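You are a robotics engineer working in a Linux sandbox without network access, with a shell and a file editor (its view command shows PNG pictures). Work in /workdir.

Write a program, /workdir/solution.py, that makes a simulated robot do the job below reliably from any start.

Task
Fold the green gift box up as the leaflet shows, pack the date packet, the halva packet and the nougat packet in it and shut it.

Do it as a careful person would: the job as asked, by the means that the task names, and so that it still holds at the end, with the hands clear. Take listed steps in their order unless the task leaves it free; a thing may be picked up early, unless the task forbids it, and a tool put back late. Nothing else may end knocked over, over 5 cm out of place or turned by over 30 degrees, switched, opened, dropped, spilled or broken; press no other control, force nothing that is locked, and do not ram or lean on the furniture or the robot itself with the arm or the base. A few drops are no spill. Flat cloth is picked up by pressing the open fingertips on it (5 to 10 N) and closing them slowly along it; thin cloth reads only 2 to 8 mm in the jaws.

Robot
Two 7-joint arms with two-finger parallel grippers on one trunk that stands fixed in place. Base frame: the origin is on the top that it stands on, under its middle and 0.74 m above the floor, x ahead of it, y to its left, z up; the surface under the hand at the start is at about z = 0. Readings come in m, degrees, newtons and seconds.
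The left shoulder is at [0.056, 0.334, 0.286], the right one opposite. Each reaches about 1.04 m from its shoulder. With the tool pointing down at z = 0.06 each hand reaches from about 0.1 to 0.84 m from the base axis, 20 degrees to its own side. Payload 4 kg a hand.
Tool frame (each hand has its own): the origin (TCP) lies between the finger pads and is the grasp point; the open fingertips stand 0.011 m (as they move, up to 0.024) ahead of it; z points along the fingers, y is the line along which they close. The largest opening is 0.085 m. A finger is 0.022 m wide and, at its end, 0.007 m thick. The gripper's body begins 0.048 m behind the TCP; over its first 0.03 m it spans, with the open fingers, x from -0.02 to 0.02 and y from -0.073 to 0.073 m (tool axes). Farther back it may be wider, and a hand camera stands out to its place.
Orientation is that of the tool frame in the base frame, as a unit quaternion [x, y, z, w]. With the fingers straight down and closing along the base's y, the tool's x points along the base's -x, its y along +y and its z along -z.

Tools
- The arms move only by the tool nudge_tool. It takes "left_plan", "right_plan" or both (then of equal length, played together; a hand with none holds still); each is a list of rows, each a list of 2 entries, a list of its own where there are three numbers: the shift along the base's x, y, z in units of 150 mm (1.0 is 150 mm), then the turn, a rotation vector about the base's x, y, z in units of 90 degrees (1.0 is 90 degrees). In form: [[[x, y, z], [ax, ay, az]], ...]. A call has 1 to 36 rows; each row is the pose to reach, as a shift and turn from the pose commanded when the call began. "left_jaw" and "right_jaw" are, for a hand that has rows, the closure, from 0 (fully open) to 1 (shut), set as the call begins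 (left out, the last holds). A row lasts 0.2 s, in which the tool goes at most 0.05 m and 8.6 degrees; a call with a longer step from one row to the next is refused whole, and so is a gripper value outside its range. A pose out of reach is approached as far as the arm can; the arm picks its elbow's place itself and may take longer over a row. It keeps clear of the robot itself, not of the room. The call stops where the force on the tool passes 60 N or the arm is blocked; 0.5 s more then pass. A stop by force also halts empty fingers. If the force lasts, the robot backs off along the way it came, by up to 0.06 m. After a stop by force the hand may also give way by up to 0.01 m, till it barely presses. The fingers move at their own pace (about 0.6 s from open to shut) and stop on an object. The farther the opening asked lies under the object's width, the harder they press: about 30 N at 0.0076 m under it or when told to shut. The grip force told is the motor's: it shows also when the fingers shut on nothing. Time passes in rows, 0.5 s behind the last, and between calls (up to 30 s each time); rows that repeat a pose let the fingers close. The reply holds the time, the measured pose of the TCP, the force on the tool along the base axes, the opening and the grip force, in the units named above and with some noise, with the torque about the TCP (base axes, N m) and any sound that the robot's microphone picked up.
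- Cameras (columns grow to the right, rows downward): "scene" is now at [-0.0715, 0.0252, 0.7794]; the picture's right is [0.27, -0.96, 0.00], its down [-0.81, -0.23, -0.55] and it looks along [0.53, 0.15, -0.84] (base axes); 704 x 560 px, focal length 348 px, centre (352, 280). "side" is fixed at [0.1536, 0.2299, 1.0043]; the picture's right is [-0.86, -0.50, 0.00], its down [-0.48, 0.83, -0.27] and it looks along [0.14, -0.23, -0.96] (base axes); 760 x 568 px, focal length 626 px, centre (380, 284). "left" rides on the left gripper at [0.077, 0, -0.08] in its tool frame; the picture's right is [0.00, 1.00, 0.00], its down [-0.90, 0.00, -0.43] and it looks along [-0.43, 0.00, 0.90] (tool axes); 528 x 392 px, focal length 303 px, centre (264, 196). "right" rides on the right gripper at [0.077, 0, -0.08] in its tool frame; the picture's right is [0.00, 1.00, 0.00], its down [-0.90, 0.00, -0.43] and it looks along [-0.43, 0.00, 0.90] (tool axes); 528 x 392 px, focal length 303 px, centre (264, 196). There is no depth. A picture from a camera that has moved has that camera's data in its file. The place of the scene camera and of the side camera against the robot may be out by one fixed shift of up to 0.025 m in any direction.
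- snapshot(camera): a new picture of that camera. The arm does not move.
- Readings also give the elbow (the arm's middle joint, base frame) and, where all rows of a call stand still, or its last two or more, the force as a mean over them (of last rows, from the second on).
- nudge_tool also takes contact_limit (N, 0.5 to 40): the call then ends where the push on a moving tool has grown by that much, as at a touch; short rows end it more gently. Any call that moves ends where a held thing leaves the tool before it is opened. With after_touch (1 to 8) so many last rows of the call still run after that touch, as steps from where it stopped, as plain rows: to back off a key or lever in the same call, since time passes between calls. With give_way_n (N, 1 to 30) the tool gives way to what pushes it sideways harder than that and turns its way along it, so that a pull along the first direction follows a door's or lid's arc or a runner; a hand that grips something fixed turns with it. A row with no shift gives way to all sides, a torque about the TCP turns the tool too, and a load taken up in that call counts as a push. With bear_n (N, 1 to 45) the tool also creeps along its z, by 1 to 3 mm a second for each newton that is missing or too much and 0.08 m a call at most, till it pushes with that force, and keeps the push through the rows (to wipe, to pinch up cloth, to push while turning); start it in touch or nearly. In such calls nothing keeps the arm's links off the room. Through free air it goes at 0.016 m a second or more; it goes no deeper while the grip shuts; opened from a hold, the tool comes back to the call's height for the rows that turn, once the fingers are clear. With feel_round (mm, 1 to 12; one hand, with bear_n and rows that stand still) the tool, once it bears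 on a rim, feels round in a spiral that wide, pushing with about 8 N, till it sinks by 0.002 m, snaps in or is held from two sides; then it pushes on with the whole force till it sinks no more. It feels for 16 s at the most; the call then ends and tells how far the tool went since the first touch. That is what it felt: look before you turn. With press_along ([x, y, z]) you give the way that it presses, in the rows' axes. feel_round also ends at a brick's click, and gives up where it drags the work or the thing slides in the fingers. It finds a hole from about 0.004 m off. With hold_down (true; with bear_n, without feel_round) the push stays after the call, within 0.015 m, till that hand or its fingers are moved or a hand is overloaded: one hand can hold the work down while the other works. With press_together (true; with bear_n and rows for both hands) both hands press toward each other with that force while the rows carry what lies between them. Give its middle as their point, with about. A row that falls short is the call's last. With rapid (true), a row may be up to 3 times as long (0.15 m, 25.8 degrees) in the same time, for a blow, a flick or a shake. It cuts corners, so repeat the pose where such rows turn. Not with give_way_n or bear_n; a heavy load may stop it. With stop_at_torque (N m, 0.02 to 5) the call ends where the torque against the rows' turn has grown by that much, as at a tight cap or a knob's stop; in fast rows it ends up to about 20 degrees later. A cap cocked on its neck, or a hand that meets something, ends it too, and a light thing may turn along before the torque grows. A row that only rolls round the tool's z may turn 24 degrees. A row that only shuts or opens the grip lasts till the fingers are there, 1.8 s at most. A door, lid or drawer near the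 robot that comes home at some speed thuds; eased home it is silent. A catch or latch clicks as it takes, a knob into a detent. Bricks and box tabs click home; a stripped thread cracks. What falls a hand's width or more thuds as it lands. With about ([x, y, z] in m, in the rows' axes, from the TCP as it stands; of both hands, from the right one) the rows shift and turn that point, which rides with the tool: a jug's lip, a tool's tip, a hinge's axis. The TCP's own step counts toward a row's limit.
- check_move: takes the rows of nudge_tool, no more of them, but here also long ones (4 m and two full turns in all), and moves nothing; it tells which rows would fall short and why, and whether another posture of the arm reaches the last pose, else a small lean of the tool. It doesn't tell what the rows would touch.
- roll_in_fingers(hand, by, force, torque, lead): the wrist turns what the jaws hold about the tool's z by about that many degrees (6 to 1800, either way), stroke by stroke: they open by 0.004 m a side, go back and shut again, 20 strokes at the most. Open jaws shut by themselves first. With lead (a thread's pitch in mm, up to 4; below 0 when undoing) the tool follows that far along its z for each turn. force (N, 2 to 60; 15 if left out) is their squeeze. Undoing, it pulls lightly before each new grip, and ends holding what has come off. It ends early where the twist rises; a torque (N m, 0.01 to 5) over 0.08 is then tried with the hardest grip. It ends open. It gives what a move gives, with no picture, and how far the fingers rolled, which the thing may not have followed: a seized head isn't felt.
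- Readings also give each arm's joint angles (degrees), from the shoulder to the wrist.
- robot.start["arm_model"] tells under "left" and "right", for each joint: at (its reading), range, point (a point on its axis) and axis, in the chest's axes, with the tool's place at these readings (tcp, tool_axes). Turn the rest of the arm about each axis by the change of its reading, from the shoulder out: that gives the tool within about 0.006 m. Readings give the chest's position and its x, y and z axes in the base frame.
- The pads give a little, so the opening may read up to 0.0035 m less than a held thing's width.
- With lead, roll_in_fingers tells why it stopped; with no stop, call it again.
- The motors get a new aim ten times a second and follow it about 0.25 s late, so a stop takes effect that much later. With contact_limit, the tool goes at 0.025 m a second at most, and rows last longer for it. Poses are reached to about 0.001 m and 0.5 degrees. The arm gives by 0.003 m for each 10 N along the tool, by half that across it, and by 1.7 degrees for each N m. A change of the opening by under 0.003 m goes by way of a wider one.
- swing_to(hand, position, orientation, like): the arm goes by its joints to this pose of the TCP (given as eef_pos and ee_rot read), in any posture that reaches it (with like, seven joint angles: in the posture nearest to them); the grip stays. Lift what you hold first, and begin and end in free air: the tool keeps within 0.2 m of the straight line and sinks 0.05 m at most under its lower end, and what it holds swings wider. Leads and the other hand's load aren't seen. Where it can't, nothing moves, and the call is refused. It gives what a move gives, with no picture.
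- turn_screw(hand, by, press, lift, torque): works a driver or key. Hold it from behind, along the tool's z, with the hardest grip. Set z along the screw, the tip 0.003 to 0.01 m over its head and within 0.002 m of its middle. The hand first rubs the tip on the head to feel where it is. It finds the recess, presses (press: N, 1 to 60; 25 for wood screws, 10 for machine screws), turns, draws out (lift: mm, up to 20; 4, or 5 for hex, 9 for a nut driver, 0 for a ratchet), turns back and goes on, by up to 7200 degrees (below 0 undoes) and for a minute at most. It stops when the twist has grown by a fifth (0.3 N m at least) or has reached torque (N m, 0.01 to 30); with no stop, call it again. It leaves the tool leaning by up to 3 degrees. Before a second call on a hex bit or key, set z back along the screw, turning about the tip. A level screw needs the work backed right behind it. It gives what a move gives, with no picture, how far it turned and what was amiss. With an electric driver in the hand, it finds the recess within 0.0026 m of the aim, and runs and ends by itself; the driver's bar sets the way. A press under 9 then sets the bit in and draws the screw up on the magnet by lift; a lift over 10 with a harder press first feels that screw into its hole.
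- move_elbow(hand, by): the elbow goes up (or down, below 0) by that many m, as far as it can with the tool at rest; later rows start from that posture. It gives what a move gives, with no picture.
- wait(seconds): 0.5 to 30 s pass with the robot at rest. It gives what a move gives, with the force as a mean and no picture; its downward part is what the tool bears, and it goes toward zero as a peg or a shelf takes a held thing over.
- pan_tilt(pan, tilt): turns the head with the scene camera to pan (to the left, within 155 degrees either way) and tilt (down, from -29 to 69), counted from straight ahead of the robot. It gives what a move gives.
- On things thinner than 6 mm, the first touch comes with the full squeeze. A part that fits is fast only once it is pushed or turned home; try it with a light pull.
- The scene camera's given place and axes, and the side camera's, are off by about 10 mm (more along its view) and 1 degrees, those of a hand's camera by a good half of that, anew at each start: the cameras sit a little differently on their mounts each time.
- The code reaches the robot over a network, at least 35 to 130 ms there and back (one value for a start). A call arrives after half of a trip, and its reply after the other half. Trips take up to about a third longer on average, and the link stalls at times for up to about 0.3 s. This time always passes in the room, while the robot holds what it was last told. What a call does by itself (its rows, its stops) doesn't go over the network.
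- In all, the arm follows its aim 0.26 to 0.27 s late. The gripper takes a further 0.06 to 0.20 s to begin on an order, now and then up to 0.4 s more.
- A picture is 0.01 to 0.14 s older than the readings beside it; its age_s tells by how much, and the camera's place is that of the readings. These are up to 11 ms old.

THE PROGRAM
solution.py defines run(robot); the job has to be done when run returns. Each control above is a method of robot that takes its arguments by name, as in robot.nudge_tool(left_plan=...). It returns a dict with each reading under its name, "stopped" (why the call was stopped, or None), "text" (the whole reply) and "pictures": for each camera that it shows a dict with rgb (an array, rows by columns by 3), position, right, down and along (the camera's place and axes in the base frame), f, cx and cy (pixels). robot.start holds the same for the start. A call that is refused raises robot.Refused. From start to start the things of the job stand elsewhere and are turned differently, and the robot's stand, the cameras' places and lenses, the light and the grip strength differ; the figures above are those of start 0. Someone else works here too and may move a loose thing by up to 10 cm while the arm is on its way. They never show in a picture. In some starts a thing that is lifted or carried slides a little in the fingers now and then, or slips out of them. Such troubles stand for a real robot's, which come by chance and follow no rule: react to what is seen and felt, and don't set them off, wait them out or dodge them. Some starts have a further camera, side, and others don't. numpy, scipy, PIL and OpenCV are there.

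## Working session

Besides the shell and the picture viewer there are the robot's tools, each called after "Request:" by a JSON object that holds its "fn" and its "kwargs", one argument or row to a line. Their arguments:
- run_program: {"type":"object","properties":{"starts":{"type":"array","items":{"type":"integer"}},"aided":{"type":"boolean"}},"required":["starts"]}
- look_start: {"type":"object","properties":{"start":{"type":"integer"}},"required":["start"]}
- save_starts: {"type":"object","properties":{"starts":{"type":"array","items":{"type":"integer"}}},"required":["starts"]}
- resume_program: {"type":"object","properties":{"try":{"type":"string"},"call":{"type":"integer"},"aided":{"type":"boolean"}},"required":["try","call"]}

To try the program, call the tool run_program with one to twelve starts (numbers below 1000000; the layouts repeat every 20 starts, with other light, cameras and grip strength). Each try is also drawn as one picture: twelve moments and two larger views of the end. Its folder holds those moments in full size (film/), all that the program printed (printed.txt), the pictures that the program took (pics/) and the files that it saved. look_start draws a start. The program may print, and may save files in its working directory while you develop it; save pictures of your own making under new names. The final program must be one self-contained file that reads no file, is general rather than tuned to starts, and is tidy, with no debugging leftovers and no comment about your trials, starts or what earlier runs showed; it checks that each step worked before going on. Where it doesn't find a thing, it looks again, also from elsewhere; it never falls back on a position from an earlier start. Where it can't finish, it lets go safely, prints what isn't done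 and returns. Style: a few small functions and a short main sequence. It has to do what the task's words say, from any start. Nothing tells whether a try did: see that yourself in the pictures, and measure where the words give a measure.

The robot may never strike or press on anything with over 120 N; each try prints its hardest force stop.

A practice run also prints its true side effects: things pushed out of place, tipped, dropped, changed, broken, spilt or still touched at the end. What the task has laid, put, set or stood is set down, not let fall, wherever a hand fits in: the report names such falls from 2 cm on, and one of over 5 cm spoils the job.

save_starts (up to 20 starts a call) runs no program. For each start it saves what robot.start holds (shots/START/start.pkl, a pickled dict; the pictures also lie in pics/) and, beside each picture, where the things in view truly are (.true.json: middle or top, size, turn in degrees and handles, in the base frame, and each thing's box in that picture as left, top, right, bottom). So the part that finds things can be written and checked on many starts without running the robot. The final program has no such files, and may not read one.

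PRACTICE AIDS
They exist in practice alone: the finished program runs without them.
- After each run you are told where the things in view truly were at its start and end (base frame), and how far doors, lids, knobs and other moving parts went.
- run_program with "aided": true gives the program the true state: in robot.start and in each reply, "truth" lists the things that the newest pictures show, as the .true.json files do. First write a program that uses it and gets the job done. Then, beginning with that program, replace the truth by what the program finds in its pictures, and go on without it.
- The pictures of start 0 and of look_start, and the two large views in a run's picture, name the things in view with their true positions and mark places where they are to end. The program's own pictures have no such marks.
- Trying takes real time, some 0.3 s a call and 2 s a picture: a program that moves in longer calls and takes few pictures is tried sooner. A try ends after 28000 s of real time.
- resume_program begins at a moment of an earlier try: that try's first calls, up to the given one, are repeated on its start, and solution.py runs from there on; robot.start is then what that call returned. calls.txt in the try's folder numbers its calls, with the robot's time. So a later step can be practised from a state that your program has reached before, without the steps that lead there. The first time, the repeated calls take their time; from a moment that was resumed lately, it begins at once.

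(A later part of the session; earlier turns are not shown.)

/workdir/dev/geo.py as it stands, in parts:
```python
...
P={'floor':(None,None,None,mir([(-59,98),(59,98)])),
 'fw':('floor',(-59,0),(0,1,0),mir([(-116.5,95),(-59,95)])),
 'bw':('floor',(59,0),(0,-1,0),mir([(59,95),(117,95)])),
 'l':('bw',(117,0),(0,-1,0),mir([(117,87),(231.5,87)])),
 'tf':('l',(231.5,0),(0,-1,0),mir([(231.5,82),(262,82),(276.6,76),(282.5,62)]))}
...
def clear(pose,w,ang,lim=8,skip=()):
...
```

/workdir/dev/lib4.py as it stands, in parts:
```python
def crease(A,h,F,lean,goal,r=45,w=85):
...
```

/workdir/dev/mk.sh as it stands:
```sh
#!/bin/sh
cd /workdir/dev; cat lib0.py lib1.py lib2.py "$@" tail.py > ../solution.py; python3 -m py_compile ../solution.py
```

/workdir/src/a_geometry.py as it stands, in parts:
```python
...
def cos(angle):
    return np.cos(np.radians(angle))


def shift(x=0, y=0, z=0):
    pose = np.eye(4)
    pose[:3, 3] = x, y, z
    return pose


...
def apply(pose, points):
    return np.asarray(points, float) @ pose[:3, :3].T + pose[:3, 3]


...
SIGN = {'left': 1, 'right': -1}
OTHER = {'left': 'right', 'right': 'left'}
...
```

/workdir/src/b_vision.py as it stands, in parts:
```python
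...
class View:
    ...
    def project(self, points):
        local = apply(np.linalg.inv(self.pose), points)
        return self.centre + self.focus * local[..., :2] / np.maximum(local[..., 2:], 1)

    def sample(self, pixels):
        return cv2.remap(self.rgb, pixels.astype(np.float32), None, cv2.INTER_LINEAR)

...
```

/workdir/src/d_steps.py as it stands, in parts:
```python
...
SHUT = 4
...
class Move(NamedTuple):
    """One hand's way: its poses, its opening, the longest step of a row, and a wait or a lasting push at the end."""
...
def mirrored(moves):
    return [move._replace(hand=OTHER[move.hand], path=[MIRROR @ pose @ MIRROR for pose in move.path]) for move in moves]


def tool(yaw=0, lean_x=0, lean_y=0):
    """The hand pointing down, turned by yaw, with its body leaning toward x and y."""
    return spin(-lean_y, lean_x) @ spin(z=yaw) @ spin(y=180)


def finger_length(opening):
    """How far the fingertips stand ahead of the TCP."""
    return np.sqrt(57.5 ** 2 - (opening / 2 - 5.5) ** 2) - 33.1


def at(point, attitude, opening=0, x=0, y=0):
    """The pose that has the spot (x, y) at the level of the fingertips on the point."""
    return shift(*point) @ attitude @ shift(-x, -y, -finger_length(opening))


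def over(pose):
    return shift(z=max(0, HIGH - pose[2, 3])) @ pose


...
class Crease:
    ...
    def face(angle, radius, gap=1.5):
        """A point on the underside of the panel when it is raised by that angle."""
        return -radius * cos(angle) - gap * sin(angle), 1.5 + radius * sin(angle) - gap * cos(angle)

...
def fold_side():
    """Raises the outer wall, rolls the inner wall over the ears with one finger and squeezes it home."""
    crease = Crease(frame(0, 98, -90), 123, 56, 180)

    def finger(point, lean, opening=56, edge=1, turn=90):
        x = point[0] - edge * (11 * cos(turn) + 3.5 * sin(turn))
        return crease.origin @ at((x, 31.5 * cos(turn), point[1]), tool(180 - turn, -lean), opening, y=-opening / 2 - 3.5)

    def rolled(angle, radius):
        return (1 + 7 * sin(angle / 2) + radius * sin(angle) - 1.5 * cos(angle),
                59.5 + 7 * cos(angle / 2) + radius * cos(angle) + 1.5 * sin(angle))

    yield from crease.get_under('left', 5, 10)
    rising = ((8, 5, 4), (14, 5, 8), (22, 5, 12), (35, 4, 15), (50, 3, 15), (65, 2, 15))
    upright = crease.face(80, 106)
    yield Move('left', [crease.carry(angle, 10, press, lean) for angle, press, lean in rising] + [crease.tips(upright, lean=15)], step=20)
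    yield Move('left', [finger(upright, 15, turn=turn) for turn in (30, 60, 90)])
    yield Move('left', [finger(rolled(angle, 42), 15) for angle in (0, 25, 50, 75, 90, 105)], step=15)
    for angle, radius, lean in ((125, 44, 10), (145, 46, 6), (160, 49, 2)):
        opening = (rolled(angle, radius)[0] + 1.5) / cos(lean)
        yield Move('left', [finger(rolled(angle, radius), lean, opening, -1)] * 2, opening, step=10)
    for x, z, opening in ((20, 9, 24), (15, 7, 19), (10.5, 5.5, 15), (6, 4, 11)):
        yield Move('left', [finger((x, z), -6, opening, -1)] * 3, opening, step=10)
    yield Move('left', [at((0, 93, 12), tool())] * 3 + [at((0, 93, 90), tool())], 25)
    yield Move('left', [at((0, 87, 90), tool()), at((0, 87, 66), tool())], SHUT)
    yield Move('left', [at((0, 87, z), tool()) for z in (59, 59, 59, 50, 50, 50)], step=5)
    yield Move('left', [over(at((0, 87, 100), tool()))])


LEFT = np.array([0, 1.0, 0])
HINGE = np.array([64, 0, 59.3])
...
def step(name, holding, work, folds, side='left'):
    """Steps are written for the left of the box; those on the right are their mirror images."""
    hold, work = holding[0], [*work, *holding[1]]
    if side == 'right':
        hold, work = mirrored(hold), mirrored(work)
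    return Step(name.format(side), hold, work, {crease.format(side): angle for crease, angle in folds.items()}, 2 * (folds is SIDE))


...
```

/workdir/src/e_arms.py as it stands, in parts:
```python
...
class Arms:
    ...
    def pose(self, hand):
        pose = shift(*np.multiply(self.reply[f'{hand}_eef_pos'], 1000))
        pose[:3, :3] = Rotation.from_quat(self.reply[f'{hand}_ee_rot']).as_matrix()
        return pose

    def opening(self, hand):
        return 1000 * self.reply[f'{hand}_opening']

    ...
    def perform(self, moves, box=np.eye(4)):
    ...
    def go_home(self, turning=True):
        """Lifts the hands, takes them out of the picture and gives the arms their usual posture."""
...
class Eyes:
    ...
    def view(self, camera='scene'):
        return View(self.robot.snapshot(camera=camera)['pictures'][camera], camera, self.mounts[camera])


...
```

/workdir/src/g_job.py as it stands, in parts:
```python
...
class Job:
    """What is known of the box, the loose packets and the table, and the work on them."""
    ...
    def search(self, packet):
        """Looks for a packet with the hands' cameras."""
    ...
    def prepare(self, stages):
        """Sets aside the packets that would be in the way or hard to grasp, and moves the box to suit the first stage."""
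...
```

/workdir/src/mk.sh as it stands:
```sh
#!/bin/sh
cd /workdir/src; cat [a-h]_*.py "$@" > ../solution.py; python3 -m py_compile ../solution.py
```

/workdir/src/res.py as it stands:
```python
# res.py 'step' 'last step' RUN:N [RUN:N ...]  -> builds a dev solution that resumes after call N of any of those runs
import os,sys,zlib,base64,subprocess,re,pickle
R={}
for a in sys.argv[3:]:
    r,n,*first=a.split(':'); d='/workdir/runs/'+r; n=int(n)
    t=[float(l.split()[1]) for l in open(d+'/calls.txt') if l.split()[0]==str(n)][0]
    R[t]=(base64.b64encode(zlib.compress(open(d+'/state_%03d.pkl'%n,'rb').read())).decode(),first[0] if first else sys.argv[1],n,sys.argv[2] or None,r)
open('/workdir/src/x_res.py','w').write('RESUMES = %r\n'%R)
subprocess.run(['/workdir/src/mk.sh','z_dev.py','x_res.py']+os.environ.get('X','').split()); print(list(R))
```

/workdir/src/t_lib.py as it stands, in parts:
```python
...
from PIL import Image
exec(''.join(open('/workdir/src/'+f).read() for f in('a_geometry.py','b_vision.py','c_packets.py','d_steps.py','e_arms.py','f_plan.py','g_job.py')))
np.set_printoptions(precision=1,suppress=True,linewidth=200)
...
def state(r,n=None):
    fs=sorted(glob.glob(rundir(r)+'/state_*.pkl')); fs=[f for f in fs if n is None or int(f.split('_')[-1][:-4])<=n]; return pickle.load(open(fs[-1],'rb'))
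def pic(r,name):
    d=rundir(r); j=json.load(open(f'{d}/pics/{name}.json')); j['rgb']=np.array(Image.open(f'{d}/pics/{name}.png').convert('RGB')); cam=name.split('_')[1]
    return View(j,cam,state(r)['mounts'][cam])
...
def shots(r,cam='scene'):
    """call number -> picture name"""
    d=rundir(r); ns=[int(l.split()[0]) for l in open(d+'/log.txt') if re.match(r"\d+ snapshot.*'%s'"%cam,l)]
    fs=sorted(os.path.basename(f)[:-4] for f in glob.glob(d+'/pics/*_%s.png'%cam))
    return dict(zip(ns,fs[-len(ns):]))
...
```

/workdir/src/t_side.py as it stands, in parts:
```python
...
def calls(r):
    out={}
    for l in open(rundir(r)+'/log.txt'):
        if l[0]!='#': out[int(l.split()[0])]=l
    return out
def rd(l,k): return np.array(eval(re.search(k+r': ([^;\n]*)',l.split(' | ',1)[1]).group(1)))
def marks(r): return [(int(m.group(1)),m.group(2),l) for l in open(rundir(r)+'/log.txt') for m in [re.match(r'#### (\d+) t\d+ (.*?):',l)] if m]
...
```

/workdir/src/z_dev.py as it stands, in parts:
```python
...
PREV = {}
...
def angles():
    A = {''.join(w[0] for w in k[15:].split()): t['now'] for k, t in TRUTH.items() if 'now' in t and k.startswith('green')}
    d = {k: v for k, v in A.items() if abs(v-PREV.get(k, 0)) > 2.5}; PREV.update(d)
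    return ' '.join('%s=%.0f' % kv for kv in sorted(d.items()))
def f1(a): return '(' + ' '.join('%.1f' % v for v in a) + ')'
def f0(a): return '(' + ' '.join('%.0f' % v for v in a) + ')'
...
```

```bash
cd /workdir/src; cat > x3.py <<'E'
def show(job, tag, hand):
    A = job.arms; rep = A.reply; job.eyes.view(hand); PREV.clear()
    tip = apply(np.linalg.inv(job.box) @ A.pose(hand), (0, 0, finger_length(A.opening(hand))))
    print(tag, 'tip', f1(tip), 'o%.0f g%.0f' % (1000 * rep[hand + '_opening'], rep[hand + '_gripper_force']), 'F', f0(rep[hand + '_ft_force']), ' '.join(a for a in angles().split() if a[:3] in (hand[0] + 'ow', hand[0] + 'wt', hand[0] + 'iw') or a[:2] == 'l='), 'c%d' % A.clicks)
def fold(job, step, later):
    A = job.arms; job.prepare(later); c0 = A.clicks; A.perform(step.hold, job.box); hand = step.work[0].hand
    A.perform(step.work[:8], job.box); show(job, 'rolled', hand)
    ms = [Move('left', [at((-30, 99 - o / 2, z), tool(0, 35), o)] * 3, o, step=10) for z, o in ((24, 24), (20, 19), (17, 19), (14, 19), (11, 19), (11, 15), (11, 11), (11, 8))]
    ms += [Move('left', [at((-30, 93, 20), tool(0, 35))] * 3 + [at((-10, 93, 90), tool(0, 10)), over(at((0, 93, 90), tool()))], 25)]
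    for k, m in enumerate(ms if hand == 'left' else mirrored(ms)):
        A.perform([m], job.box); show(job, k, hand)
    A.perform([m for m in step.work if m.hand != hand], job.box); A.go_home()
    job.folds = job.shape = {**job.folds, **step.folds}
Job.fold = fold
E
X=x3.py python3 res.py 'fold the right side' 'fold the left side' 044_start5:136
```

```text
[414.9]
```

Request:
{"fn": "resume_program", "kwargs": {
  "try": "044_start5",
  "call": 136,
  "aided": true
}}

```text
start 5: the program ran to its end; ended at 497 s after 43 calls; force stops 1, the hardest at 60 N; side effects: none; picture: runs/047_start5/film.png
truly, at the start (base frame, m): green gift box middle [0.334, 0.067, 0.002], turned -81.0 degrees; date packet middle [0.571, 0.318, 0.011], turned -78.0 degrees; green gift box inside top [0.338, 0.068, 0.003], turned -81.0 degrees; halva packet middle [0.543, -0.116, 0.01], turned 134.0 degrees; nougat packet middle [0.171, -0.059, 0.01], turned 75.0 degrees; green gift box right lid wing middle [0.524, -0.013, 0.002], turned to 0.0 degrees (shut 90.0, open 0.0); brass thumb nut middle [0.495, -0.205, 0.007], turned 0.0 degrees; green gift box right back ear middle [0.438, -0.039, 0.002], turned to 0.0 degrees (shut 90.0, open 0.0); tea glass middle [0.5, -0.285, 0.038], turned 0.0 degrees; green gift box right inner wall middle [0.363, -0.122, 0.002], turned to 0.0 degrees (shut 90.0, open 0.0); box leaflet middle [0.717, 0.12, 0.143], turned -90.0 degrees; green gift box right wall top middle [0.358, -0.091, 0.002], turned to 0.0 degrees (shut 90.0, open 0.0); tea glass middle [0.42, -0.28, 0.038], turned 0.0 degrees; green gift box right outer wall middle [0.353, -0.059, 0.002], turned to -0.0 degrees (shut 90.0, open 0.0); green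 gift box lid middle [0.506, 0.094, 0.002], turned to -0.0 degrees (shut 90.0, open 0.0); green gift box tuck flap middle [0.588, 0.106, 0.002], turned to -0.0 degrees (shut 90.0, open 0.0)
truly, at the end (base frame, m): green gift box middle [0.385, 0.135, 0.002], turned -90.0 degrees; date packet middle [0.571, 0.318, 0.011], turned -78.0 degrees; green gift box inside top [0.389, 0.135, 0.003], turned -90.0 degrees; halva packet middle [0.543, -0.116, 0.01], turned 134.0 degrees; nougat packet middle [0.171, -0.059, 0.01], turned 75.0 degrees; green gift box right inner wall middle [0.386, 0.008, 0.069], turned to 46.8 degrees (shut 90.0, open 0.0); green gift box right lid wing middle [0.499, 0.028, 0.096], turned to -0.7 degrees (shut 90.0, open 0.0); green gift box right wall top middle [0.386, -0.008, 0.043], turned to 39.2 degrees (shut 90.0, open 0.0); green gift box right back ear middle [0.424, 0.037, 0.033], turned to 80.9 degrees (shut 90.0, open 0.0); green gift box right front ear middle [0.351, 0.037, 0.031], turned to 83.2 degrees (shut 90.0, open 0.0); green gift box right outer wall middle [0.386, 0.015, 0.02], turned to 40.2 degrees (shut 90.0, open 0.0); green gift box lid middle [0.498, 0.136, 0.095], turned to -42.3 degrees (shut 90.0, open 0.0); green gift box tuck flap middle [0.562, 0.136, 0.147], turned to 0.5 degrees (shut 90.0, open 0.0); green gift box back wall middle [0.449, 0.136, 0.03], turned to 81.3 degrees (shut 90.0, open 0.0); green gift box front wall middle [0.324, 0.135, 0.03], turned to 86.0 degrees (shut 90.0, open 0.0); green gift box left lid wing middle [0.498, 0.244, 0.096], turned to 0.0 degrees (shut 90.0, open 0.0)
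truly, parts that move: green gift box right lid wing turns from 90 (shut) to 0 (open) degrees: 0 at the start, -0.7 to 0 on the way, -0.7 at the end; green gift box right back ear turns from 90 (shut) to 0 (open) degrees: 0 at the start, 0 to 95.4 on the way, 80.9 at the end; green gift box right inner wall turns from 90 (shut) to 0 (open) degrees: 0 at the start, 0 to 110.9 on the way, 46.8 at the end; green gift box right wall top turns from 90 (shut) to 0 (open) degrees: 0 at the start, 0 to 77.8 on the way, 39.2 at the end; green gift box right outer wall turns from 90 (shut) to 0 (open) degrees: -0 at the start, -0 to 90.4 on the way, 40.2 at the end; green gift box lid turns from 90 (shut) to 0 (open) degrees: -0 at the start, -43.8 to -0 on the way, -42.3 at the end; green gift box tuck flap turns from 90 (shut) to 0 (open) degrees: -0 at the start, -0 to 0.5 on the way, 0.5 at the end; green gift box left back ear turns from 90 (shut) to 0 (open) degrees: 89.8 at the start, 89.5 to 89.8 on the way, 89.5 at the end
rolled tip (0.1 -86.4 15.9) o28 g2 F (0 -3 2) l=-37 riw=80 row=88 rwt=76 c0
0 tip (-29.3 -87.9 25.4) o23 g2 F (2 -1 1) l=-37 riw=87 row=89 rwt=74 c0
1 tip (-30.1 -90.4 22.3) o18 g2 F (0 -3 3) l=-37 riw=92 row=90 rwt=77 c0
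2 tip (-30.2 -90.4 20.1) o18 g3 F (1 -2 4) l=-37 riw=92 row=90 rwt=77 c0
3 tip (-29.2 -89.9 15.7) o20 g1 F (-2 -2 3) l=-37 riw=94 row=90 rwt=74 c0
4 tip (-28.9 -89.7 13.3) o20 g1 F (-0 -0 5) l=-37 riw=95 row=90 rwt=74 c0
5 tip (-28.8 -92.1 13.1) o14 g6 F (1 -2 5) l=-37 riw=105 row=90 rwt=70 c0
6 tip (-28.9 -93.9 12.9) o11 g3 F (1 -1 4) l=-37 riw=109 row=90 rwt=69 c0
7 tip (-28.9 -94.6 12.8) o10 g9 F (1 0 4) l=-37 riw=111 row=90 rwt=69 c0
8 tip (-0.6 -93.3 221.6) o25 g0 F (0 -0 0) l=-44 riw=111 row=90 rwt=69 c0
175 t480 right side: (390 101 -0) e(-2.0 0.3 -1.0) riw=62 row=52 rwt=43 () c0 
Stopped: stopped in row 22 (right hand): the force on the tool passed its limit at 60 N (the readings are from after the stop); the commanded pose is now the measured one. Not done: fold the left side.
```

```bash
cd /workdir/src; cat > /tmp/a.py <<'E'
exec(open('/workdir/src/t_side.py').read().split("if __name__")[0])
for r,hand in (('044_start1','left'),('044_start10','left'),('044_start18','left'),('044_start17','right'),('044_start18','right'),('044_start5','right'),('044_start12','right')):
    C=calls(r); ks=[q for q in C if '%s_jaw\': 0.34'%hand in C[q]]; k=ks[0]; print(r,hand,k)
    n=[m for m in marks(r) if m[0]>k][0][0]; box=state(r,n)['box']
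    for q in range(k+7,k+13):
        l=C[q]; P=shift(*rd(l,hand+'_eef_pos')*1000); P[:3,:3]=Rotation.from_quat(rd(l,hand+'_ee_rot')).as_matrix(); P=np.linalg.inv(box)@P; op=rd(l,hand+'_opening')*1000
        m=re.search(r"_jaw': ([\d.]+)",l)
        print('  ',apply(P,(0,0,finger_length(op))),'o%.1f/%.0f g%.1f'%(op,85*(1-float(m.group(1))),rd(l,hand+'_gripper_force')),box[:3,:3].T@rd(l,hand+'_ft_force'),box[:3,:3].T@rd(l,hand+'_wrist_torque')*100,box[:3,:3].T@rd(l,OTHER[hand]+'_ft_force'),'*'*l.count('click'))
E
python3 /tmp/a.py; cat /workdir/dev/geo.py | head -60
```

```text
044_start1 left 172
   [-0.7 84.7 15.9] o28.0/28 g1.1 [0.3 1.  3.2] [ 0.2 -1.   2. ] [ 0.3 -1.2  2.6] 
   [-0.  90.5 16.5] o22.8/19 g13.8 [-0.7  0.1  8.2] [-66.4 -21.8  14. ] [ 1.9 -0.2  3.1] 
   [ 0.1 93.4 16.2] o17.4/15 g8.5 [ 0.6 -1.2 13.3] [-32.   4.   1.] [ 0.1 -0.1  3.3] 
   [ 0.3 95.6 14.4] o12.4/12 g12.4 [-1.5 -0.6 14.8] [-39.7 -11.4   5. ] [ 0.7 -1.   2.7] **
   [-0.7 96.3  5.6] o11.5/11 g19.9 [-0.4 -3.4  1.2] [-50.2  10.2  -3. ] [-0.2  0.4  3.4] 
   [ 0.  91.7 90.4] o24.9/25 g0.1 [ 0.1  0.  -0.3] [0.7 2.1 1. ] [ 1.  -0.   5.3] 
044_start10 left 176
   [ 0.  84.4 15.6] o27.7/28 g1.6 [-0.2  0.3  2.4] [-4.4 -2.5 -6. ] [0.2 1.  0.7] 
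   [ 0.1 86.8 16.1] o25.1/19 g26.4 [-2.4 -1.7 10.6] [-145.2   -3.4  -18. ] [ 0.8 -0.7  0.1] 
   [ 0.3 91.3 16.2] o18.8/15 g13.6 [ 0.1 -0.6 15.9] [-45.9 -10.8  -3. ] [ 0.  -1.4  0.9] 
   [ 0.4 94.2 10.4] o13.6/12 g5.7 [-1.4 -2.8  6.7] [-21.5  -8.1  -3. ] [1.  0.1 0.1] 
   [ 0.5 94.7  7. ] o12.9/11 g7.5 [-1.3 -1.5  9.2] [-27.8   1.4  -3. ] [ 1.   0.9 -0.3] **
   [ 0.  91.1 89.9] o24.8/25 g0.1 [0.2 1.1 0.3] [-1.6 -1.6  0. ] [0.3 0.3 0.1] 
044_start18 left 242
   [ 1.2 82.5 16. ] o30.6/28 g0.0 [-0.  -0.2  1.9] [-5.1 -0.6 -2. ] [0.6 0.6 0.3] 
   [ 0.8 82.9 15.4] o28.0/28 g0.7 [ 1.3 -1.   2. ] [-4.4 -2.5 -1. ] [-1.   0.1  0.3] 
   [ 0.8 88.2 15.3] o23.6/19 g15.5 [ 0.8 -1.6  7.1] [-92.3  -1.5  -2. ] [0.1 3.1 0.3] 
   [ 0.8 91.1 14.8] o18.9/15 g10.5 [-0.5 -3.4 12.7] [-46.5  -6.1   1. ] [ 0.1  3.3 -0.4] 
   [ 0.6 94.5 12.2] o24.3/12 g0.2 [ 0.3  0.  -1.6] [-4.1 -0.3  1. ] [-0.3  0.4  0.5] **
   [ 0.5 94.4  9.1] o12.8/12 g2.0 [ 0.4 -0.6  2.2] [-2.9  2.2  4. ] [ 0.  -0.1  0.3] 
044_start17 right 63
"offline clearance model (mm, box frame)"
import numpy as np, cv2
from scipy.spatial.transform import Rotation as Rot
from scipy.spatial import cKDTree
def mir(p): return p+[(a,-b) for a,b in p[::-1]]
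def fl(p,su=1,sv=1): return [(a*su,b*sv) for a,b in p]
EAR=[(114.5,95),(112,125),(98,149),(66,149),(62,145),(62,95)]
P={'floor':(None,None,None,mir([(-59,98),(59,98)])),
 'fw':('floor',(-59,0),(0,1,0),mir([(-116.5,95),(-59,95)])),
 'bw':('floor',(59,0),(0,-1,0),mir([(59,95),(117,95)])),
 'l':('bw',(117,0),(0,-1,0),mir([(117,87),(231.5,87)])),
 'tf':('l',(231.5,0),(0,-1,0),mir([(231.5,82),(262,82),(276.6,76),(282.5,62)]))}
for s,c in((1,'l'),(-1,'r')):
    ax=(s,0,0)
    P[c+'fe']=('fw',(0,95*s),ax,fl(EAR,-1,s)); P[c+'be']=('bw',(0,95*s),ax,fl(EAR,1,s))
    P[c+'ow']=('floor',(0,98*s),ax,fl([(-60,98),(-60,156),(60,156),(60,98)],1,s))
    P[c+'wt']=(c+'ow',(0,156*s),ax,fl([(-56,156),(-56,163),(56,163),(56,156)],1,s))
    P[c+'iw']=(c+'wt',(0,163*s),ax,fl([(-56,163),(-53,218.5),(-42,218.5),(-42,221),(-21,221),(-21,218.5),(21,218.5),(21,221),(42,221),(42,218.5),(53,218.5),(56,163)],1,s))
    P[c+'lw']=('l',(0,87*s),ax,fl([(120,87),(123,100),(135,115),(167,135),(207,135),(223,87)],1,s))
def frames(ang):
    T={'floor':np.eye(4)}
    for k,(par,o,ax,_) in P.items():
        if par is None: continue
        M=np.eye(4); R=Rot.from_rotvec(np.array(ax)*np.radians(ang.get(k,0))).as_matrix(); o=np.array([*o,1.5])
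        M[:3,:3]=R; M[:3,3]=o-R@o; T[k]=T[par]@M
    return T
def pdist(q,poly):
    poly=np.array(poly,float); a=poly; b=np.roll(poly,-1,0); d=b-a
    t=np.clip(((q[:,None,:2]-a)*d).sum(2)/(d*d).sum(1),0,1)
    e=np.linalg.norm(q[:,None,:2]-a-t[...,None]*d,axis=2).min(1)
    c=((a[:,1]>q[:,1:2])!=(b[:,1]>q[:,1:2]))&(q[:,:1]<a[:,0]+(q[:,1:2]-a[:,1])*d[:,0]/np.where(d[:,1]==0,1e-9,d[:,1]))
    e[c.sum(1)%2==1]=0
    return np.hypot(e,q[:,2]-1.5)-1.5
def tipz(w): return np.sqrt(57.5**2-(w/2-5.5)**2)-33.1
def boxpts(x,y,z,h=3):
    g=[np.linspace(a,b,max(2,int(abs(b-a)/h)+1)) for a,b in(x,y,z)]; G=np.stack(np.meshgrid(*g,indexing='ij'),-1)
    m=np.zeros(G.shape[:3],bool); m[[0,-1]]=m[:,[0,-1]]=m[:,:,[0,-1]]=True
    return G[m]
def cyl(r,z0,z1,h=5):
    a=np.linspace(0,2*np.pi,int(2*np.pi*r/h),endpoint=False); z=np.linspace(z0,z1,int(abs(z1-z0)/h)+2)
    return np.array([(r*np.cos(t),r*np.sin(t),k) for t in a for k in z])
_c={}
def grip(w):
    w=round(w)
    if w in _c: return _c[w]
    t=tipz(w); h=w/2; K=61+12*w/85; G={}
    zs=np.array([t,t-24,t-37,t-50,-63,-80,-95]); ys=np.array([h+7,h+7,h+14,min(h+31,K),K,K,40])
    for s,n in((1,'+'),(-1,'-')):
        G['tip'+n]=boxpts((-11,11),(s*h,s*(h+7)),(t-24,t),2); L=[]
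        for z in np.arange(t-24,-95,-2.5):
            yo=np.interp(-z,-zs,ys); yi=h if z>t-37 else np.interp(-z,[37-t,72],[h,8]); x=11 if z>t-37 else 19.5
            L.append(boxpts((-x,x),(s*yi,s*yo),(z,z-.01)))
        G['link'+n]=np.vstack(L)
    G['base']=np.vstack([cyl(38,-66,-140),boxpts((-19.5,19.5),(-30,30),(-48,-66))]); G['wrist']=cyl(46,-140,-340,8); G['cam']=boxpts((40,100),(-46,46),(-52,-101),5)
    _c[w]=G; return G
def place(pose,w): return {k:pose[1].apply(v)+pose[0]*1000 for k,v in grip(w).items()}
def clear(pose,w,ang,lim=8,skip=()):
    T=frames(ang); out=[]
    for g,q in place(pose,w).items():
        if q[:,2].min()<lim and not g.startswith('tip'): out.append((q[:,2].min(),g,'table'))Traceback (most recent call last):
  File "/tmp/a.py", line 8, in <module>
    print('  ',apply(P,(0,0,finger_length(op))),'o%.1f/%.0f g%.1f'%(op,85*(1-float(m.group(1))),rd(l,hand+'_gripper_force')),box[:3,:3].T@rd(l,hand+'_ft_force'),box[:3,:3].T@rd(l,hand+'_wrist_torque')*100,box[:3,:3].T@rd(l,OTHER[hand]+'_ft_force'),'*'*l.count('click'))
                                                                                   ^^^^^^^
AttributeError: 'NoneType' object has no attribute 'group'
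```

```bash
cd /workdir/src; python3 - <<'E'
s=open('x3.py').read()
a=s.index("    ms = [Move"); b=s.index("    for k, m in")
s=s[:a]+"""    ms = [Move('left', [at((-36, 99 - o / 2, z), tool(0, 47), o)] * 3, o, step=10) for z, o in ((32, 22), (28, 17), (24, 17), (20, 17), (16, 17), (12, 17), (12, 13), (12, 9))]
    ms += [Move('left', [at((-36, 93, 30), tool(0, 47))] * 3 + [at((-36, 93, 90), tool(0, 10)), over(at((0, 93, 90), tool()))], 25)]
"""+s[b:]
open('x3.py','w').write(s)
E
X=x3.py python3 res.py 'fold the right side' 'fold the right side' 044_start5:136
```

```text
[414.9]
```

Request:
{"fn": "resume_program", "kwargs": {
  "try": "044_start5",
  "call": 136,
  "aided": true
}}

```text
start 5: the program ran to its end; ended at 482 s after 41 calls; force stops 0; side effects: none; picture: runs/048_start5/film.png
truly, at the start (base frame, m): green gift box middle [0.334, 0.067, 0.002], turned -81.0 degrees; date packet middle [0.571, 0.318, 0.011], turned -78.0 degrees; green gift box inside top [0.338, 0.068, 0.003], turned -81.0 degrees; halva packet middle [0.543, -0.116, 0.01], turned 134.0 degrees; nougat packet middle [0.171, -0.059, 0.01], turned 75.0 degrees; green gift box right lid wing middle [0.524, -0.013, 0.002], turned to 0.0 degrees (shut 90.0, open 0.0); brass thumb nut middle [0.495, -0.205, 0.007], turned 0.0 degrees; green gift box right back ear middle [0.438, -0.039, 0.002], turned to 0.0 degrees (shut 90.0, open 0.0); tea glass middle [0.5, -0.285, 0.038], turned 0.0 degrees; green gift box right inner wall middle [0.363, -0.122, 0.002], turned to 0.0 degrees (shut 90.0, open 0.0); box leaflet middle [0.717, 0.12, 0.143], turned -90.0 degrees; green gift box right wall top middle [0.358, -0.091, 0.002], turned to 0.0 degrees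 (shut 90.0, open 0.0); tea glass middle [0.42, -0.28, 0.038], turned 0.0 degrees; green gift box right outer wall middle [0.353, -0.059, 0.002], turned to -0.0 degrees (shut 90.0, open 0.0); green gift box lid middle [0.506, 0.094, 0.002], turned to -0.0 degrees (shut 90.0, open 0.0); green gift box tuck flap middle [0.588, 0.106, 0.002], turned to -0.0 degrees (shut 90.0, open 0.0)
truly, at the end (base frame, m): green gift box middle [0.387, 0.101, 0.002], turned -92.0 degrees; date packet middle [0.571, 0.318, 0.011], turned -78.0 degrees; green gift box inside top [0.391, 0.101, 0.003], turned -92.0 degrees; halva packet middle [0.543, -0.116, 0.01], turned 134.0 degrees; nougat packet middle [0.171, -0.059, 0.01], turned 75.0 degrees; tea glass middle [0.42, -0.28, 0.038], turned 0.0 degrees; wooden handle bar middle [0.335, -0.2, 0.007], turned 0.0 degrees; tea glass middle [0.422, -0.36, 0.038], turned 0.0 degrees; tea glass middle [0.5, -0.285, 0.038], turned 0.0 degrees; wooden tea carrier middle [0.29, -0.405, 0.065], turned -90.0 degrees; brass thumb nut middle [0.495, -0.205, 0.007], turned 0.0 degrees; green gift box right wall top middle [0.383, -0.033, 0.051], turned to 43.0 degrees (shut 90.0, open 0.0); tea glass middle [0.502, -0.365, 0.038], turned 0.0 degrees; tea glass middle [0.42, -0.44, 0.038], turned 0.0 degrees; green gift box right inner wall middle [0.384, -0.006, 0.064], turned to 63.6 degrees (shut 90.0, open 0.0); green gift box right outer wall middle [0.383, -0.016, 0.025], turned to 51.9 degrees (shut 90.0, open 0.0)
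truly, parts that move: green gift box right lid wing turns from 90 (shut) to 0 (open) degrees: 0 at the start, -1.4 to 0 on the way, -1.4 at the end; green gift box right back ear turns from 90 (shut) to 0 (open) degrees: 0 at the start, 0 to 95.4 on the way, 88.2 at the end; green gift box right inner wall turns from 90 (shut) to 0 (open) degrees: 0 at the start, 0 to 111.3 on the way, 63.6 at the end; green gift box right wall top turns from 90 (shut) to 0 (open) degrees: 0 at the start, 0 to 77.9 on the way, 43 at the end; green gift box right outer wall turns from 90 (shut) to 0 (open) degrees: -0 at the start, -0 to 90.5 on the way, 51.9 at the end; green gift box lid turns from 90 (shut) to 0 (open) degrees: -0 at the start, -53.5 to -0 on the way, -53.5 at the end; green gift box tuck flap turns from 90 (shut) to 0 (open) degrees: -0 at the start, -0 to 0.5 on the way, 0.5 at the end; green gift box left back ear turns from 90 (shut) to 0 (open) degrees: 89.8 at the start, 89.7 to 89.8 on the way, 89.7 at the end
rolled tip (0.9 -86.5 16.3) o28 g2 F (1 -2 3) l=-37 riw=80 row=90 rwt=76 c0
0 tip (-31.4 -87.8 33.9) o23 g2 F (3 -2 4) l=-37 riw=85 row=90 rwt=74 c0
1 tip (-31.9 -91.3 33.1) o16 g7 F (2 -5 11) l=-37 riw=96 row=90 rwt=74 c0
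2 tip (-31.6 -90.8 28.2) o17 g4 F (3 -4 12) l=-37 riw=100 row=90 rwt=69 c0
3 tip (-31.4 -90.7 25.7) o17 g3 F (2 -6 14) l=-37 riw=101 row=90 rwt=68 c0
4 tip (-31.4 -90.6 22.7) o17 g4 F (1 -6 16) l=-37 riw=102 row=90 rwt=68 c0
5 tip (-31.0 -90.7 20.5) o18 g4 F (-0 -9 21) l=-37 riw=103 row=90 rwt=68 c0
6 tip (-30.8 -92.4 20.6) o14 g4 F (3 -3 22) l=-37 riw=108 row=90 rwt=66 c0
7 tip (-30.8 -94.3 20.1) o11 g11 F (5 -1 21) l=-37 riw=111 row=90 rwt=68 c0
8 tip (-1.7 -95.0 218.7) o25 g0 F (-0 -1 -0) l=-54 riw=111 row=90 rwt=68 c0
177 t482 right side: (390 101 -0) e(-3.0 0.3 -2.0) riw=64 row=52 rwt=43 () c0 
The box is folded, packed and shut.
```

```bash
cd /workdir/src; cat > /tmp/a.py <<'E'
exec(open('/workdir/src/t_lib.py').read())
r='044_start5'; S=state(r,24); box=S['box']; ims=[]
for cam in ('left','right'):
    for n,name in list(shots(r,cam).items())[:3]:
        v=pic(r,name); sg=SIGN[cam]
        g=np.stack(np.meshgrid(np.arange(-60,60,.25),sg*np.arange(70,110,.25),indexing='xy'),-1)
        P=apply(box,np.dstack([g,np.full(g.shape[:2],3.)])); im=v.sample(v.project(P)); ims.append(im)
        red=im[...,0]; prof=np.r_[[red[:,int((x+60)*4):int((x+72)*4)].mean(1) for x in(-38,26)]]
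        for p in prof:
            p=p[50:104]-np.median(p[20:50]); ys=np.arange(70,110,.25)[50:104]
            print(cam,n,'centre %.1f'%((np.maximum(p-p.max()*.3,0)*ys).sum()/np.maximum(p-p.max()*.3,0).sum()),'fwhm %.1f'%((p>p.max()/2).sum()/4),'max %.0f'%p.max(), 'eye',apply(np.linalg.inv(box),v.pose[:3,3]))
cv2.imwrite('/tmp/s.png',np.vstack([np.hstack(ims[:2]),np.hstack(ims[2:4]),np.hstack(ims[4:])])[...,::-1])
E
python3 /tmp/a.py
```

```text
left 6 centre 91.9 fwhm 5.0 max 58 eye [145.9 100.8 350.3]
left 6 centre 92.0 fwhm 4.8 max 54 eye [145.9 100.8 350.3]
left 8 centre 91.4 fwhm 4.0 max 55 eye [124.5 -12.8 349.5]
left 8 centre 91.4 fwhm 4.0 max 42 eye [124.5 -12.8 349.5]
left 10 centre 91.4 fwhm 4.0 max 70 eye [ 11.4   7.2 349.1]
left 10 centre 91.4 fwhm 4.0 max 56 eye [ 11.4   7.2 349.1]
right 15 centre 92.0 fwhm 4.5 max 79 eye [ 122.4 -143.8  341. ]
right 15 centre 92.0 fwhm 4.2 max 78 eye [ 122.4 -143.8  341. ]
right 17 centre 91.6 fwhm 4.5 max 78 eye [133.7 -42.8 342. ]
right 17 centre 91.6 fwhm 4.5 max 74 eye [133.7 -42.8 342. ]
right 19 centre 91.9 fwhm 4.5 max 86 eye [ 33.2 -32.  342.2]
right 19 centre 91.9 fwhm 4.5 max 74 eye [ 33.2 -32.  342.2][ WARN:0@0.788] global loadsave.cpp:1063 imwrite_ Unsupported depth image for selected encoder is fallbacked to CV_8U.
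```

View /tmp/s.png

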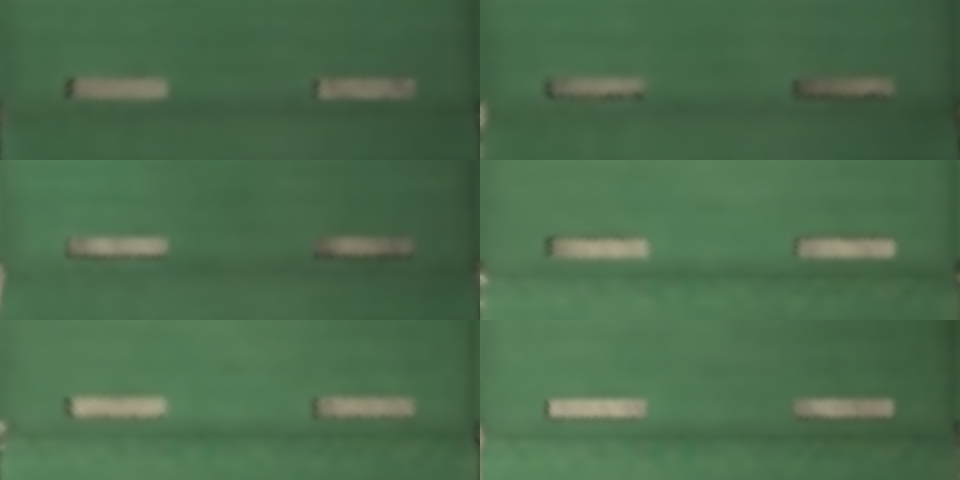

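```bash
cd /workdir/src; python3 - <<'E'
s=open('x3.py').read()
a=s.index("    ms = [Move"); b=s.index("    for k, m in")
s=s[:a]+"""    ms = [Move('left', [at((0, 99 - o / 2, z), tool(), o)] * 3, o, step=10) for z, o in ((22, 20), (27, 15), (27, 8.5), (21, 8.5), (15, 8.5), (9, 8.5), (3, 8.5))]
    ms += [Move('left', [at((0, 93, 12), tool())] * 3 + [over(at((0, 93, 90), tool()))], 25)]
"""+s[b:]
open('x3.py','w').write(s)
E
X=x3.py python3 res.py 'fold the right side' 'fold the left side' 044_start5:136
```

```text
[414.9]
```

Request:
{"fn": "resume_program", "kwargs": {
  "try": "044_start5",
  "call": 136,
  "aided": true
}}

```text
start 5: the program ran to its end; ended at 535 s after 71 calls; force stops 0; side effects: none; picture: runs/049_start5/film.png
truly, at the start (base frame, m): green gift box middle [0.334, 0.067, 0.002], turned -81.0 degrees; date packet middle [0.571, 0.318, 0.011], turned -78.0 degrees; green gift box inside top [0.338, 0.068, 0.003], turned -81.0 degrees; halva packet middle [0.543, -0.116, 0.01], turned 134.0 degrees; nougat packet middle [0.171, -0.059, 0.01], turned 75.0 degrees; green gift box right lid wing middle [0.524, -0.013, 0.002], turned to 0.0 degrees (shut 90.0, open 0.0); brass thumb nut middle [0.495, -0.205, 0.007], turned 0.0 degrees; green gift box right back ear middle [0.438, -0.039, 0.002], turned to 0.0 degrees (shut 90.0, open 0.0); tea glass middle [0.5, -0.285, 0.038], turned 0.0 degrees; green gift box right inner wall middle [0.363, -0.122, 0.002], turned to 0.0 degrees (shut 90.0, open 0.0); box leaflet middle [0.717, 0.12, 0.143], turned -90.0 degrees; green gift box right wall top middle [0.358, -0.091, 0.002], turned to 0.0 degrees (shut 90.0, open 0.0); tea glass middle [0.42, -0.28, 0.038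], turned 0.0 degrees; green gift box right outer wall middle [0.353, -0.059, 0.002], turned to -0.0 degrees (shut 90.0, open 0.0); green gift box lid middle [0.506, 0.094, 0.002], turned to -0.0 degrees (shut 90.0, open 0.0); green gift box tuck flap middle [0.588, 0.106, 0.002], turned to -0.0 degrees (shut 90.0, open 0.0)
truly, at the end (base frame, m): green gift box middle [0.39, 0.099, 0.002], turned -90.0 degrees; date packet middle [0.571, 0.318, 0.011], turned -78.0 degrees; green gift box inside top [0.394, 0.099, 0.003], turned -90.0 degrees; halva packet middle [0.543, -0.116, 0.01], turned 134.0 degrees; nougat packet middle [0.171, -0.059, 0.01], turned 75.0 degrees; tea glass middle [0.42, -0.28, 0.038], turned 0.0 degrees; wooden handle bar middle [0.335, -0.2, 0.007], turned 0.0 degrees; tea glass middle [0.422, -0.36, 0.038], turned 0.0 degrees; tea glass middle [0.5, -0.285, 0.038], turned 0.0 degrees; wooden tea carrier middle [0.29, -0.405, 0.065], turned -90.0 degrees; brass thumb nut middle [0.495, -0.205, 0.007], turned 0.0 degrees; tea glass middle [0.502, -0.365, 0.038], turned 0.0 degrees; tea glass middle [0.42, -0.44, 0.038], turned 0.0 degrees; green gift box right wall top middle [0.39, 0.003, 0.061], turned to 73.1 degrees (shut 90.0, open 0.0); green gift box right lid wing middle [0.493, -0.01, 0.103], turned to 0.0 degrees (shut 90.0, open 0.0); green gift box right front ear middle [0.356, 0.003, 0.03], turned to 89.5 degrees (shut 90.0, open 0.0)
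truly, parts that move: green gift box right lid wing turns from 90 (shut) to 0 (open) degrees: 0 at the start, 0 to 0 on the way, 0 at the end; green gift box right back ear turns from 90 (shut) to 0 (open) degrees: 0 at the start, 0 to 95.4 on the way, 89.5 at the end; green gift box right inner wall turns from 90 (shut) to 0 (open) degrees: 0 at the start, 0 to 110.6 on the way, 105.9 at the end; green gift box right wall top turns from 90 (shut) to 0 (open) degrees: 0 at the start, 0 to 77.5 on the way, 73.1 at the end; green gift box right outer wall turns from 90 (shut) to 0 (open) degrees: -0 at the start, -0 to 90.4 on the way, 89.7 at the end; green gift box lid turns from 90 (shut) to 0 (open) degrees: -0 at the start, -37.7 to -0 on the way, -37.7 at the end; green gift box tuck flap turns from 90 (shut) to 0 (open) degrees: -0 at the start, -0 to 0.5 on the way, 0.5 at the end; green gift box left back ear turns from 90 (shut) to 0 (open) degrees: 89.8 at the start, 89.4 to 90.9 on the way, 89.5 at the end
rolled tip (0.8 -86.5 17.8) o27 g3 F (-1 -4 4) l=-37 riw=80 row=90 rwt=77 c0
0 tip (0.1 -90.4 20.3) o20 g1 F (-0 2 1) l=-37 riw=89 row=89 rwt=76 c0
1 tip (0.5 -93.0 26.7) o15 g1 F (-1 -0 2) l=-37 riw=102 row=89 rwt=68 c0
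2 tip (0.8 -95.7 26.1) o9 g11 F (2 1 -0) l=-37 riw=111 row=90 rwt=69 c0
3 tip (0.9 -95.7 26.1) o9 g11 F (-1 -2 12) l=-37 riw=110 row=90 rwt=70 c0
4 tip (1.2 -95.7 21.0) o9 g12 F (-2 -3 15) l=-37 riw=108 row=90 rwt=72 c0
5 tip (1.6 -95.8 15.1) o9 g12 F (-0 -2 14) l=-37 riw=106 row=90 rwt=75 c0
6 tip (1.5 -95.6 9.6) o9 g11 F (1 -3 14) l=-37 riw=103 row=90 rwt=77 c0
7 tip (-0.2 -94.7 220.4) o25 g0 F (0 -0 0) l=-38 riw=103 row=90 rwt=77 c0
172 t475 right side: (390 101 -0) e(-1.0 -0.7 0.0)  () c0 
rolled tip (1.0 86.1 14.9) o28 g1 F (1 -2 2) l=-38 liw=60 low=90 lwt=96 c0
0 tip (0.5 88.9 21.8) o23 g9 F (-1 2 -2) l=-38 liw=72 low=89 lwt=91 c0
1 tip (1.1 92.3 25.9) o17 g8 F (0 2 -2) l=-38 liw=92 low=89 lwt=77 c0
2 tip (-0.7 95.6 26.5) o10 g3 F (1 1 -0) l=-38 liw=102 low=90 lwt=78 c0
3 tip (-0.3 95.3 23.2) o10 g3 F (1 2 4) l=-38 liw=100 low=90 lwt=81 c2
4 tip (-0.3 95.4 16.4) o10 g3 F (1 2 4) l=-38 liw=98 low=90 lwt=82 c2
5 tip (-0.2 95.8 10.6) o10 g4 F (-0 1 4) l=-38 liw=97 low=90 lwt=84 c2
6 tip (-0.3 95.7 4.3) o9 g3 F (1 1 4) l=-38 liw=96 low=90 lwt=85 c2
7 tip (-0.9 92.9 220.9) o25 g0 F (0 -0 -1) l=-38 liw=96 low=90 lwt=84 c2
207 t534 left side: (390 98 0) e(-0.4 0.7 -0.1)  () c2 
The box is folded, packed and shut.
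```

```bash
cd /workdir/src; python3 - <<'E'
s=open('d_steps.py').read()
a=s.index("    yield Move('left', [finger(upright, 15, turn=turn)"); b=s.index("LEFT = np.array")
s=s[:a]+"""    yield Move('left', [finger(crease.face(80, radius), 15, turn=turn) for radius, turn in ((102, 30), (96, 60), (86, 90))])
    yield Move('left', [finger(rolled(angle, 19), 15) for angle in (0, 25, 50, 75, 90, 105)], step=10)
    yield Move('left', [finger(rolled(122, 18), 8, 25, -1)] * 3, 25, step=10)
    for opening, heights in ((20, (47, 47, 27)), (8.5, (27, 27, 27, 4))):
        yield Move('left', [at((0, 99 - opening / 2, z), tool(), opening) for z in heights], opening, step=5)
    yield Move('left', [at((0, 94, 10), tool())] * 3 + [at((0, 94, 80), tool())], 22)
    yield Move('left', [at((0, 89, 80), tool()), at((0, 89, 66), tool())], SHUT)
    yield Move('left', [at((0, 89, z), tool()) for z in (52, 52, 52)], step=5)
    yield Move('left', [over(at((0, 89, 100), tool()))])


"""+s[b:]
open('d_steps.py','w').write(s)
E
cat > x3.py <<'E'
def show(job, tag, hand):
    A = job.arms; rep = A.reply; job.eyes.view(hand); PREV.clear()
    tip = apply(np.linalg.inv(job.box) @ A.pose(hand), (0, 0, finger_length(A.opening(hand))))
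    print(tag, 'tip', f1(tip), 'o%.0f g%.0f' % (1000 * rep[hand + '_opening'], rep[hand + '_gripper_force']), 'F', f0(rep[hand + '_ft_force']), ' '.join(a for a in angles().split() if a[:3] in (hand[0] + 'ow', hand[0] + 'wt', hand[0] + 'iw') or a[:2] == 'l='), 'c%d' % A.clicks)
def fold(job, step, later):
    A = job.arms; job.prepare(later); c0 = A.clicks; A.perform(step.hold, job.box); hand = step.work[0].hand
    A.perform(step.work[:4], job.box)
    for k, m in enumerate(step.work[4:]):
        A.perform([m], job.box)
        if m.hand == hand: show(job, k, hand)
    A.go_home()
    job.folds = job.shape = {**job.folds, **step.folds}
Job.fold = fold
E
X=x3.py python3 res.py 'fold the right side' 'fold the left side' 044_start5:136
```

```text
[414.9]
```

Request:
{"fn": "resume_program", "kwargs": {
  "try": "044_start5",
  "call": 136,
  "aided": true
}}

```text
start 5: the program ran to its end; ended at 527 s after 59 calls; force stops 0; side effects: none; picture: runs/050_start5/film.png
truly, at the start (base frame, m): green gift box middle [0.334, 0.067, 0.002], turned -81.0 degrees; date packet middle [0.571, 0.318, 0.011], turned -78.0 degrees; green gift box inside top [0.338, 0.068, 0.003], turned -81.0 degrees; halva packet middle [0.543, -0.116, 0.01], turned 134.0 degrees; nougat packet middle [0.171, -0.059, 0.01], turned 75.0 degrees; green gift box right lid wing middle [0.524, -0.013, 0.002], turned to 0.0 degrees (shut 90.0, open 0.0); brass thumb nut middle [0.495, -0.205, 0.007], turned 0.0 degrees; green gift box right back ear middle [0.438, -0.039, 0.002], turned to 0.0 degrees (shut 90.0, open 0.0); tea glass middle [0.5, -0.285, 0.038], turned 0.0 degrees; green gift box right inner wall middle [0.363, -0.122, 0.002], turned to 0.0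 degrees (shut 90.0, open 0.0); box leaflet middle [0.717, 0.12, 0.143], turned -90.0 degrees; green gift box right wall top middle [0.358, -0.091, 0.002], turned to 0.0 degrees (shut 90.0, open 0.0); tea glass middle [0.42, -0.28, 0.038], turned 0.0 degrees; green gift box right outer wall middle [0.353, -0.059, 0.002], turned to -0.0 degrees (shut 90.0, open 0.0); green gift box lid middle [0.506, 0.094, 0.002], turned to -0.0 degrees (shut 90.0, open 0.0); green gift box tuck flap middle [0.588, 0.106, 0.002], turned to -0.0 degrees (shut 90.0, open 0.0)
truly, at the end (base frame, m): green gift box middle [0.389, 0.168, 0.002], turned -90.0 degrees; date packet middle [0.571, 0.318, 0.011], turned -78.0 degrees; green gift box inside top [0.393, 0.168, 0.003], turned -90.0 degrees; halva packet middle [0.543, -0.116, 0.01], turned 134.0 degrees; nougat packet middle [0.171, -0.059, 0.01], turned 75.0 degrees; tea glass middle [0.42, -0.28, 0.038], turned 0.0 degrees; wooden handle bar middle [0.335, -0.2, 0.007], turned 0.0 degrees; tea glass middle [0.422, -0.36, 0.038], turned 0.0 degrees; tea glass middle [0.5, -0.285, 0.038], turned 0.0 degrees; wooden tea carrier middle [0.29, -0.405, 0.065], turned -90.0 degrees; green gift box left inner wall middle [0.387, 0.359, 0.002], turned to 0.0 degrees (shut 90.0, open 0.0); brass thumb nut middle [0.495, -0.205, 0.007], turned 0.0 degrees; tea glass middle [0.502, -0.365, 0.038], turned 0.0 degrees; tea glass middle [0.42, -0.44, 0.038], turned 0.0 degrees; green gift box left wall top middle [0.387, 0.327, 0.002], turned to -0.0 degrees (shut 90.0, open 0.0); green gift box left lid wing middle [0.503, 0.277, 0.096], turned to 0.1 degrees (shut 90.0, open 0.0)
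truly, parts that move: green gift box right lid wing turns from 90 (shut) to 0 (open) degrees: 0 at the start, 0 to 0 on the way, 0 at the end; green gift box right back ear turns from 90 (shut) to 0 (open) degrees: 0 at the start, 0 to 97.7 on the way, 72 at the end; green gift box right inner wall turns from 90 (shut) to 0 (open) degrees: 0 at the start, 0 to 89.8 on the way, 42.4 at the end; green gift box right wall top turns from 90 (shut) to 0 (open) degrees: 0 at the start, 0 to 90.4 on the way, 43.1 at the end; green gift box right outer wall turns from 90 (shut) to 0 (open) degrees: -0 at the start, -0.1 to 90.5 on the way, 12 at the end; green gift box lid turns from 90 (shut) to 0 (open) degrees: -0 at the start, -37.7 to -0 on the way, -37.7 at the end; green gift box tuck flap turns from 90 (shut) to 0 (open) degrees: -0 at the start, -0 to 0.5 on the way, 0.5 at the end; green gift box left back ear turns from 90 (shut) to 0 (open) degrees: 89.8 at the start, 89.4 to 89.8 on the way, 89.4 at the end
0 tip (-0.4 -104.8 56.2) o57 g1 F (-1 -2 3) l=-37 riw=13 row=90 rwt=71 c0
1 tip (0.0 -86.8 56.1) o26 g2 F (-2 -3 7) l=-37 riw=19 row=90 rwt=81 c0
2 tip (0.8 -90.1 29.4) o21 g2 F (0 -2 3) l=-37 riw=69 row=90 rwt=90 c0
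3 tip (1.8 -91.9 24.7) o17 g29 F (-6 -5 41) l=-37 riw=90 row=90 rwt=78 c0
4 tip (-0.0 -95.9 80.7) o22 g0 F (1 0 0) l=-37 riw=50 row=56 rwt=50 c0
5 tip (-0.1 -90.7 66.2) o3 g0 F (-1 0 -0) l=-37 riw=58 row=51 rwt=57 c0
6 tip (0.6 -85.1 61.0) o4 g4 F (-2 4 16) l=-37 riw=66 row=57 rwt=53 c0
7 tip (0.0 -89.0 221.1) o3 g0 F (0 0 0) l=-38 riw=66 row=57 rwt=53 c0
166 t472 right side: (390 101 -0) e(-1.0 -0.7 0.0) riw=48 row=50 rwt=47 () c0 
0 tip (0.4 106.1 52.4) o56 g0 F (-0 -0 -0) l=-38 c0
1 tip (0.1 86.4 53.1) o25 g0 F (-1 -0 1) l=-38 c0
2 tip (-0.0 88.4 26.8) o20 g0 F (-0 0 0) l=-38 c0
3 tip (0.1 94.2 4.3) o8 g0 F (-0 -0 -1) l=-38 c0
4 tip (-0.3 93.5 80.7) o22 g0 F (-0 -0 0) l=-38 c0
5 tip (0.1 88.6 66.2) o5 g0 F (0 1 -1) l=-38 c0
6 tip (0.6 88.6 52.4) o5 g0 F (0 -0 -0) l=-38 c0
7 tip (-0.1 88.5 221.0) o5 g0 F (-1 0 -0) l=-38 c0
195 t527 left side: (391 101 0) e(-1.7 67.0 -0.5) riw=42 row=12 () c0 
The box is folded, packed and shut.
```

```bash
cd /workdir/src; python3 - <<'E'
s=open('d_steps.py').read()
a=s.index("    yield Move('left', [finger(crease.face(80, radius)"); b=s.index("LEFT = np.array")
s=s[:a]+"""    yield Move('left', [finger(upright, 15, turn=turn) for turn in (30, 60, 90)])
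    yield Move('left', [finger(rolled(angle, 42), 15) for angle in (0, 25, 50, 75, 90, 105)], step=15)
    for angle, radius, lean in ((125, 44, 10), (145, 46, 6), (160, 49, 2)):
        opening = (rolled(angle, radius)[0] + 1.5) / cos(lean)
        yield Move('left', [finger(rolled(angle, radius), lean, opening, -1)] * 2, opening, step=10)
    for opening, heights in ((21, (20,) * 3), (15, (25,) * 3), (8.5, (30,) * 5), (8.5, (2,)), (16, (10, 10, 10, 42)), (6, (42,) * 4), (6, (20,)), (6, (0,))):
        yield Move('left', [at((0, 99 - max(opening, 9) / 2, z), tool(), opening) for z in heights], opening, step=5)
    yield Move('left', [at((0, 94, 10), tool())] * 3 + [over(at((0, 94, 80), tool()))], 22)


"""+s[b:]
open('d_steps.py','w').write(s)
E
sed -i 's/step.work\[:4\]/step.work[:7]/; s/step.work\[4:\]/step.work[7:]/' x3.py
X=x3.py python3 res.py 'fold the right side' 'fold the left side' 044_start5:136
```

```text
[414.9]
```

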